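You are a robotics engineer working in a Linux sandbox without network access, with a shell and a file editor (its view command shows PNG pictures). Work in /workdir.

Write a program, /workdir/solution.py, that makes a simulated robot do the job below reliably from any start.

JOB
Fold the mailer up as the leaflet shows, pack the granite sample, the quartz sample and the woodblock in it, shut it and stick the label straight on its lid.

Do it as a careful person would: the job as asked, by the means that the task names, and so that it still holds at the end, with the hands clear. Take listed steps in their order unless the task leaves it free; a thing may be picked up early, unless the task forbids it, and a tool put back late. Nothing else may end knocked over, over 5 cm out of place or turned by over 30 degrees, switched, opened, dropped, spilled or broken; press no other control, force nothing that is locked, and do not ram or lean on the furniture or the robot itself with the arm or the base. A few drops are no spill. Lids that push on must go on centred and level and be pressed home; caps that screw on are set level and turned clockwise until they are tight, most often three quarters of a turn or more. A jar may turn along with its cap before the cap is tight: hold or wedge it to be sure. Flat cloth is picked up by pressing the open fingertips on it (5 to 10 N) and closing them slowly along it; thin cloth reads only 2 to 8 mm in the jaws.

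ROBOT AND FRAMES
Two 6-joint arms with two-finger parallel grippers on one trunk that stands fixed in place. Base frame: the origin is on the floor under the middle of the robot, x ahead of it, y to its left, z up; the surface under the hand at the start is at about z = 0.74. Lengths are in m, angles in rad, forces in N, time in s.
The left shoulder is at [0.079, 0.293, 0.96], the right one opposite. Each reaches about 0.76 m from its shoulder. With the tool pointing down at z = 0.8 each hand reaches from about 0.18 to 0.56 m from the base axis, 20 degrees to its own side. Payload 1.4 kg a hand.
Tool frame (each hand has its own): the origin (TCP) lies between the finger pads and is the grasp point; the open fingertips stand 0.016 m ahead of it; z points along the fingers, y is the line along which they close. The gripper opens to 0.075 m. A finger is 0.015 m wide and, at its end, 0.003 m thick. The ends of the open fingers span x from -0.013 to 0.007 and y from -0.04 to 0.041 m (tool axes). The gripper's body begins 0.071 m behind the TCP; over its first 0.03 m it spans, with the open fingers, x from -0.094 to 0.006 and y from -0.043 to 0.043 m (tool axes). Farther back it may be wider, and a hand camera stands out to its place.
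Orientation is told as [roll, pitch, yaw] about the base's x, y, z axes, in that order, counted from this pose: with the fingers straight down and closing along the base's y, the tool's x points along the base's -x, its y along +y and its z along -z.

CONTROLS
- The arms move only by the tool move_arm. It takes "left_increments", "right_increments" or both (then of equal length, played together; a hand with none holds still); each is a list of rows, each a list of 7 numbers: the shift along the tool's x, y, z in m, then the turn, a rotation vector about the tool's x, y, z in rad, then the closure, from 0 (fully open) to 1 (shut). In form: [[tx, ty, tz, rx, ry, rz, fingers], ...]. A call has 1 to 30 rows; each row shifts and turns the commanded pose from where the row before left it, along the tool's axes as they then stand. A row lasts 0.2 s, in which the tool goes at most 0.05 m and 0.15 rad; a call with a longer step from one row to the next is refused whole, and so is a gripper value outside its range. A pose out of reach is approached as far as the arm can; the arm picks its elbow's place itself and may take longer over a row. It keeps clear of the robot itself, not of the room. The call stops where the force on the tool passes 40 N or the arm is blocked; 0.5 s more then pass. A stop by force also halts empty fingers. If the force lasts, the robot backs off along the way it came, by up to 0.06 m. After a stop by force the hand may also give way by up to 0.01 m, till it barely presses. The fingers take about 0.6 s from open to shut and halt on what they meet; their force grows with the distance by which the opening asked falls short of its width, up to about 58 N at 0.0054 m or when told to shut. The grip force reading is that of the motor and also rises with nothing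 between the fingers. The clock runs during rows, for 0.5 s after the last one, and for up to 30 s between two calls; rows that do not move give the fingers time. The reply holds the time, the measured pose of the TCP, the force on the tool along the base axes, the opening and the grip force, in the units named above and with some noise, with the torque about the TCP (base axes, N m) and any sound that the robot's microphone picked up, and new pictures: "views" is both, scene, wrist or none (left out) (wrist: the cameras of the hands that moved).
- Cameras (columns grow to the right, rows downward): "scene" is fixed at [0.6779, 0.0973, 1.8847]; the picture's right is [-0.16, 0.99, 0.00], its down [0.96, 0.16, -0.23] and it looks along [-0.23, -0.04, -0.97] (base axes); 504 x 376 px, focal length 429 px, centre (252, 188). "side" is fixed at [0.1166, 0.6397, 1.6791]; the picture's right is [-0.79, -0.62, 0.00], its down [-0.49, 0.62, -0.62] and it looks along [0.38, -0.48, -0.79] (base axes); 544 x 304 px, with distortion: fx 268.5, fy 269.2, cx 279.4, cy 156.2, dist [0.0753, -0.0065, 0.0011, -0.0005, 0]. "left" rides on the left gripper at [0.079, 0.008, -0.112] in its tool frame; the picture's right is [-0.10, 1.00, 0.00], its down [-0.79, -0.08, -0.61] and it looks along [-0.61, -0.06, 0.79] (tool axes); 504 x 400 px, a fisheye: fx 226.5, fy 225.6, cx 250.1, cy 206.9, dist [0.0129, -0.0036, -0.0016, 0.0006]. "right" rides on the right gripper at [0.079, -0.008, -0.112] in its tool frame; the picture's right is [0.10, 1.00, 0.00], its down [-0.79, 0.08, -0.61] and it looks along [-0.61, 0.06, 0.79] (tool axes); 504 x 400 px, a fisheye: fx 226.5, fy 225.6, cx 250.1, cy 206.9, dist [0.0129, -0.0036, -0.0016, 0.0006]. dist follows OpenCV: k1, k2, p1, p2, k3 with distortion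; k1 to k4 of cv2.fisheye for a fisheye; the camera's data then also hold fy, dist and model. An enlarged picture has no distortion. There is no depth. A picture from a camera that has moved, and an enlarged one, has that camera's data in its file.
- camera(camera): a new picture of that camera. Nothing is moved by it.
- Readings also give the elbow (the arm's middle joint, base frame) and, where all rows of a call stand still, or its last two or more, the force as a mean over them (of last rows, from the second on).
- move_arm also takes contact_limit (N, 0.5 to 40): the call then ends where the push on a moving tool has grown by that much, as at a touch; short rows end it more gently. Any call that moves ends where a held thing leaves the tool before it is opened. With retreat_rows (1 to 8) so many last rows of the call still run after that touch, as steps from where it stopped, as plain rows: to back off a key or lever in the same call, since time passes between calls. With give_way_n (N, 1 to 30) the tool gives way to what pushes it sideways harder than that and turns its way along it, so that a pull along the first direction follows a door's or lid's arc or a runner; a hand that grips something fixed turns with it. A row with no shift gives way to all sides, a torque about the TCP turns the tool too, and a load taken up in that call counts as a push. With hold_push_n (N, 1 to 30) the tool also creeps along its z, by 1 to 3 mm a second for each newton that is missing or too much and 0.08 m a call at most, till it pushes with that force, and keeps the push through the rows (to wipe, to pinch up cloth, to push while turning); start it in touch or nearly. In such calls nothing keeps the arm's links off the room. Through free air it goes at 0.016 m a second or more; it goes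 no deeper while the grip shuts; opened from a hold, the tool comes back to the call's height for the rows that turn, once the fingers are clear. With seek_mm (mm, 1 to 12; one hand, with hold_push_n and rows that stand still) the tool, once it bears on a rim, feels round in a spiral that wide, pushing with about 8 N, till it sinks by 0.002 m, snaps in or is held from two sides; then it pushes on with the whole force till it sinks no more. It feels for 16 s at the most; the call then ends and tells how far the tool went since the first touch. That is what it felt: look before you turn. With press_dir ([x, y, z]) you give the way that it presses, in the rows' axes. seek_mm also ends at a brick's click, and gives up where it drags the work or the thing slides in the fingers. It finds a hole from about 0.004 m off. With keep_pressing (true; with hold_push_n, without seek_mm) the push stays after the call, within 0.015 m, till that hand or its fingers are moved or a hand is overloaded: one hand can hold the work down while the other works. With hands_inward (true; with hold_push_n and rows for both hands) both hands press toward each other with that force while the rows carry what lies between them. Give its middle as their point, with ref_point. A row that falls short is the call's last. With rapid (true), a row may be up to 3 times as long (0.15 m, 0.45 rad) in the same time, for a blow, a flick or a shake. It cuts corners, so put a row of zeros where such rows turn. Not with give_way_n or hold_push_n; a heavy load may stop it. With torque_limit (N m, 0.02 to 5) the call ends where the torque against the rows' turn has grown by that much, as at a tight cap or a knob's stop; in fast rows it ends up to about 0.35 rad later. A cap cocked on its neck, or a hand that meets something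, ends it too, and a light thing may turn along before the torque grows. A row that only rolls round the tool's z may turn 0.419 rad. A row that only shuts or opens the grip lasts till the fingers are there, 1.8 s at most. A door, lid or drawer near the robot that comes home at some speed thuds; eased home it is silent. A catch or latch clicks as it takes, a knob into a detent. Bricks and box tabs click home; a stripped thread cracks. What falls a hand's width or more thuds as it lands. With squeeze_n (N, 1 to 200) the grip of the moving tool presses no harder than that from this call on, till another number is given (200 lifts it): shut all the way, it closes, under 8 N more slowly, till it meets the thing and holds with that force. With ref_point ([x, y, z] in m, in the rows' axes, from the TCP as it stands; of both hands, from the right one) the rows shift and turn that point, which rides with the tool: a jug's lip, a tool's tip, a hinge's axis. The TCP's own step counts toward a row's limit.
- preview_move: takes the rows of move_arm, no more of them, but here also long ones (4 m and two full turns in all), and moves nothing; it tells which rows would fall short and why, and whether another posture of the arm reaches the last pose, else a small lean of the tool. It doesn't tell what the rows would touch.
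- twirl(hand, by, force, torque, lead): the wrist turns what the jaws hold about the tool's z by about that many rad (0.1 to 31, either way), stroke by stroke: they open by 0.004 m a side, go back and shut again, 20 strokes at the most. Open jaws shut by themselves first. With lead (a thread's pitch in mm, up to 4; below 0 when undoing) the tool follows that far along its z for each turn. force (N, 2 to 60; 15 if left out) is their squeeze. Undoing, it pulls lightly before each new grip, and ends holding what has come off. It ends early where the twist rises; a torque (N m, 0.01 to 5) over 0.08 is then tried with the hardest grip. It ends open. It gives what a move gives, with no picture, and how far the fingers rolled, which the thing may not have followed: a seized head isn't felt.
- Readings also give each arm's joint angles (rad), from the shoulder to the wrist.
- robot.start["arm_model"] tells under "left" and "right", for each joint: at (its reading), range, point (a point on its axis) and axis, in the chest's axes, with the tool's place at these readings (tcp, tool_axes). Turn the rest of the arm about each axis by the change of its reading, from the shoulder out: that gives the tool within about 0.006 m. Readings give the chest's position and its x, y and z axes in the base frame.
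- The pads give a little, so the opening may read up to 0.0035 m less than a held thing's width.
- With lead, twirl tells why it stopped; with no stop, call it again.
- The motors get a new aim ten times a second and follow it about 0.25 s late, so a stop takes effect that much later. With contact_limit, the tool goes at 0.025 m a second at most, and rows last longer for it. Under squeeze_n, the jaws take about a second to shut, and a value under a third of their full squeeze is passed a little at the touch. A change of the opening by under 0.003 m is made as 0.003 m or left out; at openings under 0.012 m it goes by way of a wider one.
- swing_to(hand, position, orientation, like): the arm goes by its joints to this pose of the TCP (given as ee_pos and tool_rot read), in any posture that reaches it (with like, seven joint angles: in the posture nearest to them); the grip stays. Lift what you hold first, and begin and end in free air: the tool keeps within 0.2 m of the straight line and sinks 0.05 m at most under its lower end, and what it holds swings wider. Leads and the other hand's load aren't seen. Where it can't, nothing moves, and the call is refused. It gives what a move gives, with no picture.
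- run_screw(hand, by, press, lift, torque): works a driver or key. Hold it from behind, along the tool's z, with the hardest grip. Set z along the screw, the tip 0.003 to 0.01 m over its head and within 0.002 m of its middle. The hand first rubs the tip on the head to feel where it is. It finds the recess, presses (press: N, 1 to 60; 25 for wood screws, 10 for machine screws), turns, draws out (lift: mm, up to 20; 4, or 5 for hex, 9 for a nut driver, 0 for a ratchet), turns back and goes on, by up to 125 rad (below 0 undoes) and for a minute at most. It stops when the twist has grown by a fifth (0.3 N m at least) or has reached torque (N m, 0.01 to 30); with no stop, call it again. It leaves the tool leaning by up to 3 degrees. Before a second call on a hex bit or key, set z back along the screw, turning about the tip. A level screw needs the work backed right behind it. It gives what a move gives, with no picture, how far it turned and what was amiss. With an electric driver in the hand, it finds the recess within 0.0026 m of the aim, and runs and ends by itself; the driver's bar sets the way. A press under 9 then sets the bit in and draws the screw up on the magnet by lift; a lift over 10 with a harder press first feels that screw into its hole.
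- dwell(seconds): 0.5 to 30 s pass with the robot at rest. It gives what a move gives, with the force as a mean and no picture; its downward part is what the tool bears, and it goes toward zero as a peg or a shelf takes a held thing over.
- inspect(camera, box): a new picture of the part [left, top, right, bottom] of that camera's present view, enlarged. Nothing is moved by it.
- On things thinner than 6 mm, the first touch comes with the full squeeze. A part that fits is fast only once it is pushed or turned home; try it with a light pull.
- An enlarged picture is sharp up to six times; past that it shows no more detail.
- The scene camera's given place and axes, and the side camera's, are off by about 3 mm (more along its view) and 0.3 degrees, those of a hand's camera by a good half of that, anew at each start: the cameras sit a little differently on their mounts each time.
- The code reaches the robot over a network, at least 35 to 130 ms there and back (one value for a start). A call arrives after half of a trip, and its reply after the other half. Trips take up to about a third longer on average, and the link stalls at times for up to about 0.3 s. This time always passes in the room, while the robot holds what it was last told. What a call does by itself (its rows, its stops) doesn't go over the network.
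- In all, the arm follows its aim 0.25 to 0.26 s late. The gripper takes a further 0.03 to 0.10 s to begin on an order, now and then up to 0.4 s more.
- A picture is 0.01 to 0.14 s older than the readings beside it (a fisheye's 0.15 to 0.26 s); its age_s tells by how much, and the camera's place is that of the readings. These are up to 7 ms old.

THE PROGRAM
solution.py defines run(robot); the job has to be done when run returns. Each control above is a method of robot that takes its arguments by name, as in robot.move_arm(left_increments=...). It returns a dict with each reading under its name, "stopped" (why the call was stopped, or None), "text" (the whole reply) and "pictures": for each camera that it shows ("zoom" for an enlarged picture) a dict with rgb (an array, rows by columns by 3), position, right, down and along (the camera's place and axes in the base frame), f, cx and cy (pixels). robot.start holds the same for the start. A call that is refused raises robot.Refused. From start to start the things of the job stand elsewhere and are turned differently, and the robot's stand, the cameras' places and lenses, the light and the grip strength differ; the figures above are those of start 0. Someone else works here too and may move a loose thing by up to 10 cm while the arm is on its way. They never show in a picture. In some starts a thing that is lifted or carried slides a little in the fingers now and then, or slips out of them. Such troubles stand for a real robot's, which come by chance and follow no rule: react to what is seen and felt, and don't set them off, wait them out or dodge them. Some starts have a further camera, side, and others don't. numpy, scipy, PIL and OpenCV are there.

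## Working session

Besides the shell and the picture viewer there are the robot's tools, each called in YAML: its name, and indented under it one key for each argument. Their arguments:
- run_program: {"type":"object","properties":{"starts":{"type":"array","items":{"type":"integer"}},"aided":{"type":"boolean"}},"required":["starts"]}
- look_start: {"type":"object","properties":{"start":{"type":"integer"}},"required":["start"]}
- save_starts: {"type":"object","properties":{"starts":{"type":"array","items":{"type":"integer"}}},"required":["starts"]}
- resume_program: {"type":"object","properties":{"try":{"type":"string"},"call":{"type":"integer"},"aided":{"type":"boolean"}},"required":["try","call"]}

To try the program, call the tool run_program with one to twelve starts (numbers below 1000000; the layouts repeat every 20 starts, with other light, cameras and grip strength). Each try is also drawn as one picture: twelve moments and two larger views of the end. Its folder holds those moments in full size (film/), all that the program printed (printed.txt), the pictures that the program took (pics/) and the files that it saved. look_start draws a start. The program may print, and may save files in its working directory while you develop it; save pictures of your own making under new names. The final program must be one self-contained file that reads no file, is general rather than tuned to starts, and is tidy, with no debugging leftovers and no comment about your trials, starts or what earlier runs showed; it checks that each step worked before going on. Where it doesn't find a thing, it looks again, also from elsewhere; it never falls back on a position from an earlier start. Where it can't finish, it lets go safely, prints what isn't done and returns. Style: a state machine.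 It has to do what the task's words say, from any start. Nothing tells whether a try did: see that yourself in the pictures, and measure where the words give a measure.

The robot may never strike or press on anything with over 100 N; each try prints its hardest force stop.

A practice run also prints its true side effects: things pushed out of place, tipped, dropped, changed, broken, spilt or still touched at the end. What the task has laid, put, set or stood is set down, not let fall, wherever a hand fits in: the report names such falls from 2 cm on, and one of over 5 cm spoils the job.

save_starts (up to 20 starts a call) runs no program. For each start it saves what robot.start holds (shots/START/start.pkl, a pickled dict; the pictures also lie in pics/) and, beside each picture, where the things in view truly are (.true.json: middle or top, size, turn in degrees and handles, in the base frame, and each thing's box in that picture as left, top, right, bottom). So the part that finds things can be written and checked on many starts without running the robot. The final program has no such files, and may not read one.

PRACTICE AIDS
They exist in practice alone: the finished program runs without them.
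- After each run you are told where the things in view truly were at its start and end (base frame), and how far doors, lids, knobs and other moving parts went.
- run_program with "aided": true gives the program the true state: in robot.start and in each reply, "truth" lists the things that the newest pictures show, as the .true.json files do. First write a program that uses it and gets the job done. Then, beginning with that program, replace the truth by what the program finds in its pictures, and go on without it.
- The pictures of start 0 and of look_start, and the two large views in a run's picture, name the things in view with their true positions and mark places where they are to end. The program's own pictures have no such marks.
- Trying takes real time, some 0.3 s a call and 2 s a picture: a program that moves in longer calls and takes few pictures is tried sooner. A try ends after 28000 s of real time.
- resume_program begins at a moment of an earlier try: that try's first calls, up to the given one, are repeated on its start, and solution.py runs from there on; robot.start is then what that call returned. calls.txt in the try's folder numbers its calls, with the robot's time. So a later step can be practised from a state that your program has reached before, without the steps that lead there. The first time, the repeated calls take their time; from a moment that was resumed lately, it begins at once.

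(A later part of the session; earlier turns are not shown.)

```bash
cd /workdir; cat src/e_rig.py; cat src/g_x_arrange.py
```

```text
TIP = 0.016
OPEN = 0.075
STIFFNESS = np.array([88.0, 78.0, 82.0, 10.5, 10.2, 10.5])
FLEX = np.array([0.0026, 0.0007, 0.0013, 0.007, 0.008, 0.0126])
FRICTION = np.radians([0.15, 0.4, 0.45, 0.35, 0.2, 0.15])
NO_PUSH = np.zeros(3)


class Trouble(Exception):
    """A step could not be carried out as planned."""


def cross_matrix(v):
    return np.cross(np.eye(3), v)


def hand_skin():
    """Points on the hand (tool frame, fingers shut), and which finger's opening moves each of them."""
    points = [(x, side * y, h, side) for h, back, thick in ((0, 5, 2), (12, 16, 5), (30, 33, 9), (52, 54, 19), (68, 94, 26))
              for x in np.linspace(-back, 7, 2 + back // 18) for y in (0, thick) for side in (-1, 1)]
    points += [(x, y, h, 0) for x in np.linspace(-96, 7, 6) for y in np.linspace(-43, 43, 5) for h in (80, 105)]
    points += [(30 * c - 44, 30 * s, h, 0) for c, s in map(cos_sin, range(0, 360, 45)) for h in (125, 145, 165)]
    points += [(*(18 * unit(way) + (86, 0, 137)), 0) for way in itertools.product((-1, 0, 1), repeat=3) if any(way)]
    points += [(x, 0, 137, 0) for x in (10, 30, 50)]
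    points = np.array(points, float)
    return np.c_[points[:, :2] * MM, TIP - points[:, 2] * MM], points[:, 3]


SKIN, SKIN_FINGER = hand_skin()
TRUNK = Box((0, 0, 0), (0.328, 0.8, 0.09), 0.785)


def skin_at(p, R, gap):
    return p + (SKIN + np.outer(SKIN_FINGER, EY) * gap / 2) @ R.T


class Arm:
    """One arm: how it truly stands for its readings, and what to command for a wanted pose and push.

    An aim is a dict: `at`, the place of the fingertips (of one of them with `pad` = +-1); `tool`, the tool's axes;
    `gap`, the opening; `push`, the force that the tips are to exert."""

    def __init__(self, hand, reading):
        self.hand = hand
        self.home = solve_arm(hand, np.array([0.38, 0.3 * SIDE[hand], 0.85]), DOWN)
        self.set_errors(np.zeros(15))
        self.reading, self.aim = reading, {"pad": 0, "push": NO_PUSH, "gap": reading[hand + "_width"]}
        self.let_be()
        (p, R), camera = self.commanded, Picture(reading["pictures"][hand])
        self.camera = R.T @ (camera.position - p), camera.axes @ R

    def set_errors(self, errors):
        """The joints' offsets, the camera's shift and turn on its mount, and the tool's shift at the home pose."""
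        self.offsets, self.mount = errors[:6], errors[6:12]
        self.shift = errors[12:] + chain(self.hand, self.home)[2] - chain(self.hand, self.home + self.offsets)[2]

    def let_be(self):
        """Takes the present pose as the commanded one, as the robot does after a stop."""
        self.commanded = self.read_pose
        self.aim = {**self.aim, "at": self.tip, "tool": self.pose[1], "push": NO_PUSH}
        self.drag = np.zeros(6)

    @property
    def read_pose(self):
        return np.array(self.reading[self.hand + "_ee_pos"]), from_rpy(self.reading[self.hand + "_tool_rot"])

    @property
    def angles(self):
        """The joint readings; the tool's pose tells them more steadily, except near a straight elbow."""
        read, q = np.delete(np.array(self.reading[self.hand + "_joint angles"]), 2), solve_arm(self.hand, *self.read_pose)
        return q if np.abs(q - read).max() < 0.03 else read

    @property
    def width(self):
        return self.reading[self.hand + "_width"]

    @property
    def push(self):
        return -np.array(self.reading.get(self.hand + "_mean force", self.reading[self.hand + "_wrist_force"]))

    @property
    def true_angles(self):
        points, axes, p, _ = chain(self.hand, self.angles)
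        load = self.push if np.any(self.aim["push"]) else NO_PUSH
        return self.angles + self.offsets - FLEX * (np.cross(axes, p - points) @ load)

    @property
    def pose(self):
        _, _, p, R = chain(self.hand, self.true_angles)
        return p + self.shift, R

    @property
    def tip(self):
        p, R = self.pose
        return p + R @ self.tip_offset(self.aim)

    @staticmethod
    def tip_offset(aim):
        return np.array([0, aim["pad"] * aim["gap"] / 2, TIP])

    def tcp(self, aim):
        return aim["at"] - aim["tool"] @ self.tip_offset(aim), aim["tool"]

    def joints(self, aim):
        p, R = self.tcp(aim)
        return solve_arm(self.hand, p - self.shift, R)

    def wanted(self, aim):
        """The joint angles to command for an aim, with the joints' offsets and their give under its push allowed for."""
        q = self.joints(aim)
        points, axes, _, _ = chain(self.hand, q)
        torque = np.cross(axes, aim["at"] - self.shift - points) @ aim.get("push", NO_PUSH)
        return q - self.offsets + torque * (1 / STIFFNESS + FLEX)

    def off_trunk(self, aim):
        """How far (m) the commanded hand stays from the robot's trunk, to which the robot lets nothing come near."""
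        return TRUNK.distance(skin_at(*chain(self.hand, self.wanted(aim))[2:], aim["gap"])).min()

    def eased(self, aim):
        """The aim with the tool turned about its tips just so far that it stays off the joints' stops and the trunk."""
        def room(turned):
            p, R = self.tcp(turned)
            return min(margin(self.hand, p - self.shift, R, self.offsets) - 0.04, 6 * (self.off_trunk(turned) - 0.005))

        for _ in range(40):
            if room(aim) > 0:
                break
            aim = max(({**aim, "tool": aim["tool"] @ rot(axis, turn)} for axis in np.eye(3) for turn in (-0.01, 0.01)), key=room)
        return aim

    def steps(self, way):
        """The aims of a way, one for each row. `pace` (m) and `rows` in a waypoint slow its stretch down."""
        a, out = self.aim, []
        for point in way:
            b = {key: point.get(key, a[key]) for key in a}
            a = {**a, "pad": b["pad"], "at": self.tcp(a)[0] + a["tool"] @ self.tip_offset({**a, "pad": b["pad"]})}
            b["at"] = point.get("at", a["at"])
            turn = rotvec(a["tool"].T @ b["tool"])
            if np.linalg.norm(turn) > 2:
                turn = max(turn, turn - 2 * math.pi * unit(turn), key=lambda t: margin(
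                    self.hand, (self.tcp(a)[0] + self.tcp(b)[0]) / 2, a["tool"] @ from_rotvec(t / 2)))
            first, last = self.joints(a), self.joints(b)
            count = math.ceil(max(point.get("rows", 1), np.linalg.norm(b["at"] - a["at"]) / point.get("pace", 0.03),
                                  np.linalg.norm(turn) / 0.12, np.linalg.norm(b["push"] - a["push"]) / 6,
                                  np.abs(last - first).max() / 0.14,
                                  abs(b["gap"] - a["gap"]) / 0.025) - 1e-9)
            for t in np.arange(1, count + 1) / count:
                out.append({**{key: a[key] + (b[key] - a[key]) * t for key in ("at", "gap", "push")},
                            "tool": a["tool"] @ from_rotvec(turn * t), "pad": b["pad"]})
            a = b
        return out

    def leeway(self, aim, boxes=()):
        """How far (m) the arm stays from the boxes and the trunk at this aim; ten degrees to a joint's stop count as 0.01."""
        room = margin(self.hand, *self.tcp(aim)) / 17.5
        if room <= 0:
            return room
        points, radii = self.bulk(aim)
        return min(room, self.off_trunk(aim), *((box.distance(points) - radii).min() for box in (TRUNK, *boxes)))

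    def bulk(self, aim):
        """The centres and radii of balls that stand for the hand and the forearm."""
        joints = chain(self.hand, self.joints(aim))[0]
        points = np.r_[np.linspace(joints[2], joints[3], 6), joints[4:], skin_at(*self.tcp(aim), aim["gap"])]
        return points, np.where(np.arange(len(points)) < 8, 0.045, 0)

    def commands(self, aims):
        """The poses to command for these aims, with the joints' friction allowed for."""
        out, drag = [], self.drag
        last = self.joints(self.aim)
        for aim in map(self.eased, aims):
            q = self.joints(aim)
            if q[2] < 0.1:
                raise Trouble(f"the {self.hand} hand does not reach there")
            drag = np.clip(drag + (q - last) / 0.006, -1, 1)
            wanted = self.wanted(aim) + drag * FRICTION
            out.append((chain(self.hand, np.clip(wanted, Q_LOW + 0.03, Q_HIGH - 0.03))[2:], drag, aim))
            last = q
        return out

    def place_view(self, view, q):
        """Puts a hand camera's view where it truly was at these joint readings; returns how the errors move it."""
        points, axes, p, R = chain(self.hand, q + self.offsets)
        place = p + R @ (self.camera[0] + self.mount[:3])
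        view.position, view.axes = place + self.shift, self.camera[1] @ from_rotvec(self.mount[3:]).T @ R.T
        home_points, home_axes, home, _ = chain(self.hand, self.home + self.offsets)
        moves = np.cross(axes, place - points) - np.cross(home_axes, home - home_points)
        return np.block([[moves.T, R, np.zeros((3, 3)), np.eye(3)], [axes.T, np.zeros((3, 3)), R, np.zeros((3, 3))]])


class Rig:
    """The robot's two arms and its cameras, all in the true base frame."""

    def __init__(self, robot):
        self.robot = robot
        self.arms = {hand: Arm(hand, robot.start) for hand in SIDE}
        self.scene_error = np.zeros(6)
        self.scene = None
        self.clicks = 0

    def take(self, reading):
        self.clicks += str(reading.get("heard")).count("click")
        for arm in self.arms.values():
            arm.reading = reading

    def rows_for(self, aims):
        """The robot's rows for the hands' aims: for each hand the numbers, the commanded pose, the drag and the aim."""
        rows, poses = [], {hand: self.arms[hand].commanded for hand in aims}
        for plan in zip(*(self.arms[hand].commands(a) for hand, a in aims.items())):
            plan = dict(zip(aims, plan))
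            steps = {hand: (plan[hand][0][0] - p, rotvec(R.T @ plan[hand][0][1])) for hand, (p, R) in poses.items()}
            parts = 1 + int(max(max(np.linalg.norm(s) / 0.049, np.linalg.norm(t) / 0.148) for s, t in steps.values()))
            for _ in range(parts):
                row = {}
                for hand, (shift, turn) in steps.items():
                    (p, R), (_, drag, aim) = poses[hand], plan[hand]
                    poses[hand] = p + shift / parts, R @ from_rotvec(turn / parts)
                    numbers = [*(R.T @ shift / parts), *(turn / parts), np.clip(1 - aim["gap"] / OPEN, 0, 1)]
                    row[hand] = [float(n) for n in numbers], poses[hand], drag, aim
                rows.append(row)
        return rows

    def move(self, ways, rest=0, carrying=False, **options):
        """Plays the hands' ways together, then `rest` rows that stand still. Returns False if it was stopped.

        Card that passes out of the jaws stops the robot as a lost load does; unless `carrying`, the move goes on."""
        aims = {hand: self.arms[hand].steps(way) for hand, way in ways.items()}
        count = max(map(len, aims.values())) + rest
        rows = self.rows_for({hand: a + a[-1:] * (count - len(a)) for hand, a in aims.items()})
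        while rows:
            size = math.ceil(len(rows) / math.ceil(len(rows) / 30))
            chunk, rows = rows[:size], rows[size:]
            try:
                reply = self.robot.move_arm(**{h + "_increments": [r[h][0] for r in chunk] for h in chunk[0]}, **options)
            except self.robot.Refused as refusal:
                raise Trouble(f"a move was refused: {refusal}")
            self.take(reply)
            lost = re.search(r"row (\d+).*left the tool", reply["text"])
            if lost and not carrying:
                rows = chunk[min(int(lost[1]), len(chunk) - 1):] + rows
                for arm in self.arms.values():
                    arm.commanded = arm.read_pose
                rows = self.rows_for({hand: [row[hand][3] if hand in row else arm.aim for row in rows]
                                      for hand, arm in self.arms.items()})
                continue
            for hand, (_, *state) in chunk[-1].items():
                self.arms[hand].commanded, self.arms[hand].drag, self.arms[hand].aim = state
            if reply["stopped"] or "out of reach" in reply["text"]:
                for hand in SIDE if reply["stopped"] else chunk[0]:
                    self.arms[hand].let_be()
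                return False
        return True

    def go(self, ways, rest=0, **options):
        """A move that has to run to its end."""
        if not self.move(ways, rest, **options):
            raise Trouble("a move was stopped on its way")

    def wait(self, seconds):
        self.take(self.robot.dwell(seconds=seconds))

    def snap(self, hand):
        """A picture of a hand's camera, taken with the arm at rest, and the joint readings that place it."""
        arm = self.arms[hand]
        for _ in range(3):
            (p, R), view = arm.read_pose, View(self.robot.camera(camera=hand)["pictures"][hand])
            if np.linalg.norm(p + R @ arm.camera[0] - view.position) < 0.004:
                break
            self.wait(0.6)
        return view, arm.true_angles - arm.offsets

    def look(self, hand):
        view, q = self.snap(hand)
        self.arms[hand].place_view(view, q)
        return view

    def place_scene(self, view):
        view.position = view.nominal[0] + self.scene_error[:3]
        view.axes = view.nominal[1] @ from_rotvec(self.scene_error[3:]).T
        return view

    def overview(self, around=None, half=0.3):
        """A picture of the scene camera, enlarged around a place if one is given."""
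        if around is None or self.scene is None:
            view = self.scene = View(self.robot.camera(camera="scene")["pictures"]["scene"])
        else:
            height, width = self.scene.red.shape
            size = half * self.scene.f[0] / np.linalg.norm(around - self.scene.position) * np.array([width / height, 1])
            middle = self.scene.project(around)
            box = np.clip(np.r_[middle - size, middle + size], 0, [width, height] * 2)
            view = View(self.robot.inspect(camera="scene", box=[int(b) for b in box])["pictures"]["zoom"])
        view.nominal = view.position, view.axes
        return self.place_scene(view)

    def calibrate(self, shots, scene, blank):
        """Finds the arms' and the cameras' errors from pictures of the flat blank.

        Returns the blank and how many pictures the worse of the two hands has added."""
        arm_spread = np.r_[np.radians([0.7, 0.6, 0.7, 2.8, 2.2, 2.4]), [0.0016] * 3, [0.003] * 3, [0.003] * 3]
        prior = np.diag(1 / np.r_[arm_spread, arm_spread, [0.003] * 3, [0.004] * 3, 0.03, 0.03, 0.1] ** 2)
        noise = np.diag([0.0008] * 3 + [0.003] * 3) ** 2
        x, doubt, used = np.zeros(39), np.linalg.inv(prior), []
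        start = np.array([*blank.p[:2], blank.yaw])
        for searches in ([(40, 28, 18, 12, 8, 5, 3), (16, 10, 6, 4, 3)], [(24, 14, 8, 5, 3), (8, 5, 3)], [(6, 4, 3, 3)]):
            knowledge, pull, used = prior.copy(), -prior @ x, []
            for hand, view, q in [("scene", scene, None)] + shots:
< truncated lines 308-384 >
...-s * (bearing + swing))) * min(far, math.hypot(x, y) + 0.04)
                pose = tool(-s * (bearing + swing + heading), tilt, -s * lean)
                self.rig.go({hand: [dict(at=np.r_[SHOULDER[hand][:2] + out, z], tool=pose, gap=0.0)]}, rest=2)
                shots.append((hand, *self.rig.snap(hand)))
            self.park(hand)
        self.mailer, used = self.rig.calibrate(shots, scene, self.mailer)
        if used < 3:
            raise Trouble("the hand cameras do not find the blank")
        self.edge = near_edge(self.rig.place_scene(self.rig.scene))
        return "plan"

    def look_over(self, around=None, half=0.3):
        """The scene with both arms swung aside, and an enlarged part of it if a place is given."""
        self.park(*SIDE)
        self.rig.go({hand: [dict(at=np.array([0.12, 0.52 * s, 0.93]), tool=tool(72 * s))] for hand, s in SIDE.items()}, rest=1)
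        views = [self.rig.overview()] + ([] if around is None else [self.rig.overview(around, half)])
        self.park(*SIDE)
        return views

    def take_stock(self):
        """Finds the feeder, the samples that are still outside, and the free part of the table."""
        view = self.look_over()[0]
        label = search_label(view)
        if label is None:
            raise Trouble("the label is not to be seen")
        self.label = fit_label(view, label)[0]
        self.feeder = feeder_boxes(self.label)
        evidence = strangeness(view, self.mailer, self.feeder)
        self.blocks = search_blocks(view, evidence, self.edge, len(self.berths))
        if len(self.blocks) < len(self.berths):
            raise Trouble("a sample is not to be seen")
        taken = bulky(table_map(view, evidence, LOW, HIGH, CELL))
        taken[:round((self.edge + 0.05 - LOW[0]) / CELL)] = False
        taken[:round((0.1 - LOW[0]) / CELL)] = True
        self.taken = taken
        self.ground = Ground(taken, [box.corners for box in self.feeder])

    def best_place(self, points, xs, ys, turns=(0,)):
        """The mailer's pose nearest to the handiest one at which these points stay clear of everything fixed."""
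        def cost(x, y, turn):
            room = self.ground.room(laid_out(points, Mailer.lying(x, y, STRAIGHT + turn))).min()
            return 30 * max(0.02 - room, 0) + abs(y - 0.05) + 2 * abs(x - xs[0]) + 0.5 * abs(turn)

        x, y, turn = min(itertools.product(xs, ys, turns), key=lambda pose: cost(*pose))
        return Mailer.lying(x, y, STRAIGHT + turn)

    def route(self, goal):
        """The poses, one for each stroke, by which the blank gets to the goal clear of everything fixed."""
        start, end, options = hub_of(self.mailer), hub_of(goal), []
        for turn in wrap(end[2] - start[2]) + np.array([0, -2, 2]) * math.pi:
            if abs(turn) < 4.2:
                last = np.r_[end[:2], start[2] + turn]
                options += [[start, last]] + [
                    [start, *(np.array([x, y, start[2] + share * turn]) for share in shares), last]
                    for x in np.arange(self.edge + 0.14, 0.51, 0.02) for y in np.arange(-0.1, 0.26, 0.02)
                    for shares in ((0,), (0.5,), (1,), (0, 1))]

        def strokes(legs):
            return np.concatenate([legs[:1]] + [np.linspace(a, b, 1 + math.ceil(max(
                abs(b[2] - a[2]) / 0.56, np.linalg.norm(b[:2] - a[:2]) / 0.13, 0.1)))[1:] for a, b in zip(legs, legs[1:])])

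        def cost(hubs):
            fine = np.linspace(hubs[:-1], hubs[1:], 6)[1:].reshape(-1, 3)
            spots = (fine[:, 0] + 1j * fine[:, 1])[:, None] + np.exp(1j * fine[:, 2:]) * ((RIM - (0, 47 * MM)) @ (1, 1j))
            room = self.ground.room(np.stack([spots.real, spots.imag], -1)).min(1)
            overhang = np.maximum(self.edge - 0.05 - spots.real.min(1), 0)
            return (10 * np.maximum(0.02 - room, 0) + overhang).sum() + 0.1 * len(hubs) + np.abs(np.diff(hubs[:, :2], axis=0)).sum()

        return [around_hub(hub) for hub in min(map(strokes, options), key=cost)[1:]]

    def plan(self):
        """Chooses where the walls and ears are bent, where all the rest is done, and the way there."""
        self.take_stock()
        lanes = np.arange(0, 0.095, 0.01)
        self.last_place = self.best_place(np.r_[RIM, ROOM_TO_FOLD], [0.395], lanes)
        self.middle_place = self.best_place(np.r_[RIM, ROOM_TO_BEND], [0.395, 0.382, 0.37], np.arange(0, 0.165, 0.01), (0, -0.07, -0.14))
        if self.middle_place.p[1] <= lanes[-1] and abs(self.middle_place.yaw - STRAIGHT) < 0.01 and self.middle_place.p[0] > 0.38:
            self.last_place = self.middle_place
        self.strokes = self.route(self.middle_place)
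        passed = [self.mailer, *self.strokes, self.last_place]
        outlines = [laid_out(RIM, around_hub(hub_of(a) + t * np.r_[hub_of(b)[:2] - hub_of(a)[:2], wrap(b.yaw - a.yaw)]))
                    for a, b in zip(passed, passed[1:]) for t in np.linspace(0, 1, 7)]
        self.zone = Ground(np.zeros_like(self.taken), outlines + [laid_out(ROOM_TO_PRY, self.middle_place)])
        return "clear"

    def clear(self):
        """Slides one sample out of the blank's and the hands' way."""
        in_way = [b for b in self.blocks if self.zone.room(Box(b, BLOCK).corners).min() < 0.006]
        _, block, goal = max((self.better_place(block, self.zone) for block in in_way), key=merit_of, default=(0, None, None))
        if goal is None:
            return "to_middle"
        self.drag(block, goal)
        self.take_stock()
        return "clear"

    def in_the_way(self, block, tray=None):
        """The table and all that stands on it, but for this block."""
        boxes = [Box((0.6, 0, 0), (0.9, 2, 0.1), TABLE - 0.115), *self.feeder] + [Box(b, BLOCK) for b in self.others(block)]
        if tray:
            boxes += [Box((*tray.p[:2], tray.yaw), (0.21, 0.124, 0.068)),
                      Box((*tray.at(0, 59, 0)[:2], tray.yaw), (0.296, 0.024, 0.176), TABLE + 0.062)]
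        return boxes

    def others(self, block):
        return [b for b in self.blocks if np.linalg.norm(b[:2] - block[:2]) > 0.03]

    @staticmethod
    def hand_for(block):
        return "left" if block[1] > 0.05 else "right"

    def grasp_for(self, block, boxes):
        """The best way to take a block by its long sides: its merit, the heading and the tilt."""
        arm, options = self.arms[self.hand_for(block)], []
        for heading in math.degrees(block[2]) + np.array([0, 180]):
            for tilt in (30, 37):
                aims = [dict(at=np.r_[block[:2], TABLE + z], tool=tool(heading, tilt), pad=0, gap=0.07) for z in (0.007, 0.05, 0.1)]
                options.append((min(0.02, *(arm.leeway(aim, boxes) for aim in aims)) - tilt * 1e-4, heading, tilt))
        return max(options)

    def better_place(self, block, zone=None):
        """Where a block can be slid to so that it is out of the zone and easy to take: merit, the block, the place."""
        panels = [p + RIM_PLACE[RIM_PANEL == n] @ R[:, :2].T * MM for n, (R, p) in enumerate(self.mailer.frames().values())]
        ground = Ground(self.taken, [box.corners for box in self.feeder] + [Box(b, BLOCK).corners for b in self.others(block)]
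                        + [points for points in panels if points[:, 2].min() < TABLE + 0.03])
        rim, boxes = Box(block, BLOCK).corners[::2], self.in_the_way(block, self.last_place)
        rim = np.r_[rim, (rim + rim[[1, 3, 0, 2]]) / 2]
        best = (-np.inf, block, None)
        for bearing, far in itertools.product(range(0, 360, 15), np.arange(0.03, 0.25, 0.03)):
            shift = np.array([*cos_sin(bearing), 0]) * far
            room = ground.room(rim + np.outer(np.linspace(0, 1, 9), shift)[:, None]).min(1)
            free = min(room[-1] - 0.012, (rim + shift)[:, 0].min() - self.edge - 0.012, room.min() - min(room[0] - 0.003, 0.008),
                       zone.room(rim + shift).min() - 0.018 if zone else 1)
            if free >= 0 and 0.2 < np.linalg.norm((block + shift - SHOULDER[self.hand_for(block)])[:2]) < 0.56:
                merit = max(self.grasp_for(block + shift, boxes)[0], -0.03) - 0.04 * far + 0.2 * min(room[-1], 0.04)
                best = max(best, (merit, block, block + shift), key=merit_of)
        return best

    def hover(self, hand, spot, height, pose, gap):
        arm = self.arms[hand]
        self.rig.go({hand: [dict(at=np.r_[arm.aim["at"][:2], max(arm.aim["at"][2], TABLE + 0.11)], push=NO_PUSH),
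                            dict(at=np.r_[spot[:2], TABLE + 0.11], tool=pose, gap=gap, pad=0),
                            dict(at=np.r_[spot[:2], TABLE + height])]}, rest=2)

    def sight_block(self, hand, block):
        """The block as the hand's camera finds it from above."""
        view = self.rig.look(hand)
        seen, clearness = fit_box(view, strangeness(view, self.mailer, self.feeder), block, BLOCK)
        if clearness < 0.5 or np.linalg.norm(seen[:2] - block[:2]) > 0.025:
            raise Trouble("the sample no longer lies where it was")
        return seen

    def drag(self, block, goal):
        """Slides a block with the fingertips pressed on its top."""
        hand, boxes = self.hand_for(block), self.in_the_way(block, self.mailer if self.mailer.angles["back"] > 45 else None)
        spots = [np.r_[p[:2], TABLE + z] for p in np.linspace(block, goal, 4) for z in (0.02, 0.1)]
        x, y, _ = (block + goal) / 2 - SHOULDER[hand]

        def merit(swing, tilt):
            pose = tool(math.degrees(math.atan2(y, x)) + swing, tilt)
            room = min(self.arms[hand].leeway(dict(at=at, tool=pose, pad=0, gap=0), boxes) for at in spots)
            return min(room, 0.02) - 1e-4 * tilt - 3e-5 * abs(swing)

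        swing, tilt = max(itertools.product((0, -30, 30, -60, 60), (8, 18, 27, 35, 42)), key=lambda pose: merit(*pose))
        self.hover(hand, block, 0.05, tool(math.degrees(math.atan2(y, x)) + swing, tilt), 0.0)
        start = self.sight_block(hand, block)
        count = math.ceil(np.linalg.norm(goal[:2] - start[:2]) / 0.01)
        self.slide({hand: np.linspace(*(np.r_[p[:2], TABLE + BLOCK[2] + 0.002] for p in (start, goal)), count + 1)})

    def slide(self, paths, press=5.0):
        """Sets fingertips down at the starts of their paths and draws them along; what they lag is made up for."""
        self.rig.go({hand: [dict(at=path[0] + 0.014 * EZ)] for hand, path in paths.items()}, rest=2)
        ways = {}
        for hand, path in paths.items():
            miss = (self.arms[hand].tip - self.arms[hand].aim["at"]) * (1, 1, 0)
            ways[hand] = [dict(at=path[0] - miss, pace=0.004), dict(push=-press * EZ, rows=2)]
            for before, at in zip(path, path[1:]):
                step = at - before
                ways[hand].append(dict(at=at, push=0.55 * press * step / (np.linalg.norm(step) + 0.002) - press * EZ))
        self.rig.go(ways, rest=1)
        self.note("slid")
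        for _ in range(2):
            short = {hand: (path[-1] - self.arms[hand].tip) * (1, 1, 0) for hand, path in paths.items()}
            if max(map(np.linalg.norm, short.values())) < 0.004:
                break
            self.rig.go({hand: [dict(at=self.arms[hand].aim["at"] + 1.3 * short[hand], rows=2)] for hand in paths}, rest=1)
            self.note("slid")
        self.rig.go({hand: [dict(at=np.r_[self.arms[hand].tip[:2], path[-1][2]], push=NO_PUSH, rows=2),
                            dict(at=np.r_[self.arms[hand].tip[:2], TABLE + 0.1])] for hand, path in paths.items()}, rest=1)

    def stroke_grips(self, poses):
        """For each hand, the path of a spot on the mailer through these poses and the tool's axes for pressing on it."""
        spots = [(70, 25)]
        if self.mailer.angles["right outer"] < 20:
            spots += [(140, 20), (70, 90), (65, 190), (0, 200)]
        if self.mailer.angles["front"] < 5:
            spots += [(75, -30), (70, -90), (0, -85)]
        paths = [np.array([pose.at(s * u, v, CARD + 1) for pose in poses]) for u, v in spots for s in (-1, 1)]
        options = {hand: [] for hand in SIDE}
        for (hand, arm), path, inward in itertools.product(self.arms.items(), paths, (15, 45, 75)):
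            far = np.linalg.norm((path - SHOULDER[hand])[:, :2], axis=1).max()
            pose = tool(-inward * SIDE[hand], np.interp(far, (0.36, 0.6), (5, 38)))
            aims = [dict(at=at, tool=pose, pad=0, gap=0) for at in path[[0, len(path) // 2, -1]]]
            room = min(0.02, path[:, 0].min() - self.edge - 0.01, *(arm.leeway(aim, self.feeder) for aim in aims))
            options[hand].append((room - 3e-5 * inward - 0.01 * far, path, pose, [arm.bulk(aim) for aim in aims]))

        def merit(left, right):
            apart = min((cdist(a, b) - ra[:, None] - rb).min() for (a, ra), (b, rb) in zip(left[3], right[3]))
            span = np.linalg.norm(left[1][0] - right[1][0])
            return min(left[0], right[0], 0.5 * (apart - 0.03), 0.3 * (span - 0.1)) + 0.2 * (left[0] + right[0])

        best = [sorted(found, key=merit_of)[-14:] for found in options.values()]
        return {hand: grip[1:3] for hand, grip in zip(SIDE, max(itertools.product(*best), key=lambda pair: merit(*pair)))}

    def stroke(self, goal):
        """Slides and turns the mailer to a pose close by, with a fingertip of each hand pressed on it.

        The fingertips creep on the card, so they go somewhat farther than the mailer is to."""
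        start = hub_of(self.mailer)
        step = np.r_[1.17 * (hub_of(goal) - start)[:2], 1.3 * wrap(goal.yaw - self.mailer.yaw)]
        count = math.ceil(max(abs(step[2]) / 0.05, np.linalg.norm(step[:2]) / 0.01, 3))
        poses = [around_hub(hub, self.mailer.angles) for hub in np.linspace(start, start + step, count + 1)]
        grips, ways = self.stroke_grips(poses), {}
        for hand, (path, pose) in grips.items():
            at = self.arms[hand].aim["at"]
            height = max(at[2], TABLE + 0.1)
            ways[hand] = [dict(at=np.r_[at[:2], height]), dict(at=np.r_[path[0][:2], height], gap=0.0, pad=0, tool=pose)]
        self.rig.go(ways)
        self.slide({hand: path for hand, (path, _) in grips.items()}, 12)
        self.mailer, self.hand = goal.folded(self.mailer.angles), "right"
        self.observe("right")

    def place(self, goal, leeway=1.0):
        """Strokes the mailer to a pose, to within so many times 8 mm and 3 degrees."""
        def miss():
            return max(abs(wrap(goal.yaw - self.mailer.yaw)) / 0.05, np.linalg.norm(goal.p - self.mailer.p) / 0.008) / leeway

        for _ in range(5):
            if miss() < 1:
                return
            self.stroke(goal)
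        if miss() > 2.4:
            raise Trouble("the mailer does not slide to its place")

    def to_middle(self):
        for goal in self.strokes[:-1]:
            self.place(goal, 4)
        self.place(self.middle_place)
        return "front_wall"

    def to_last_place(self):
        self.place(self.last_place)
        return "back_wall"
```

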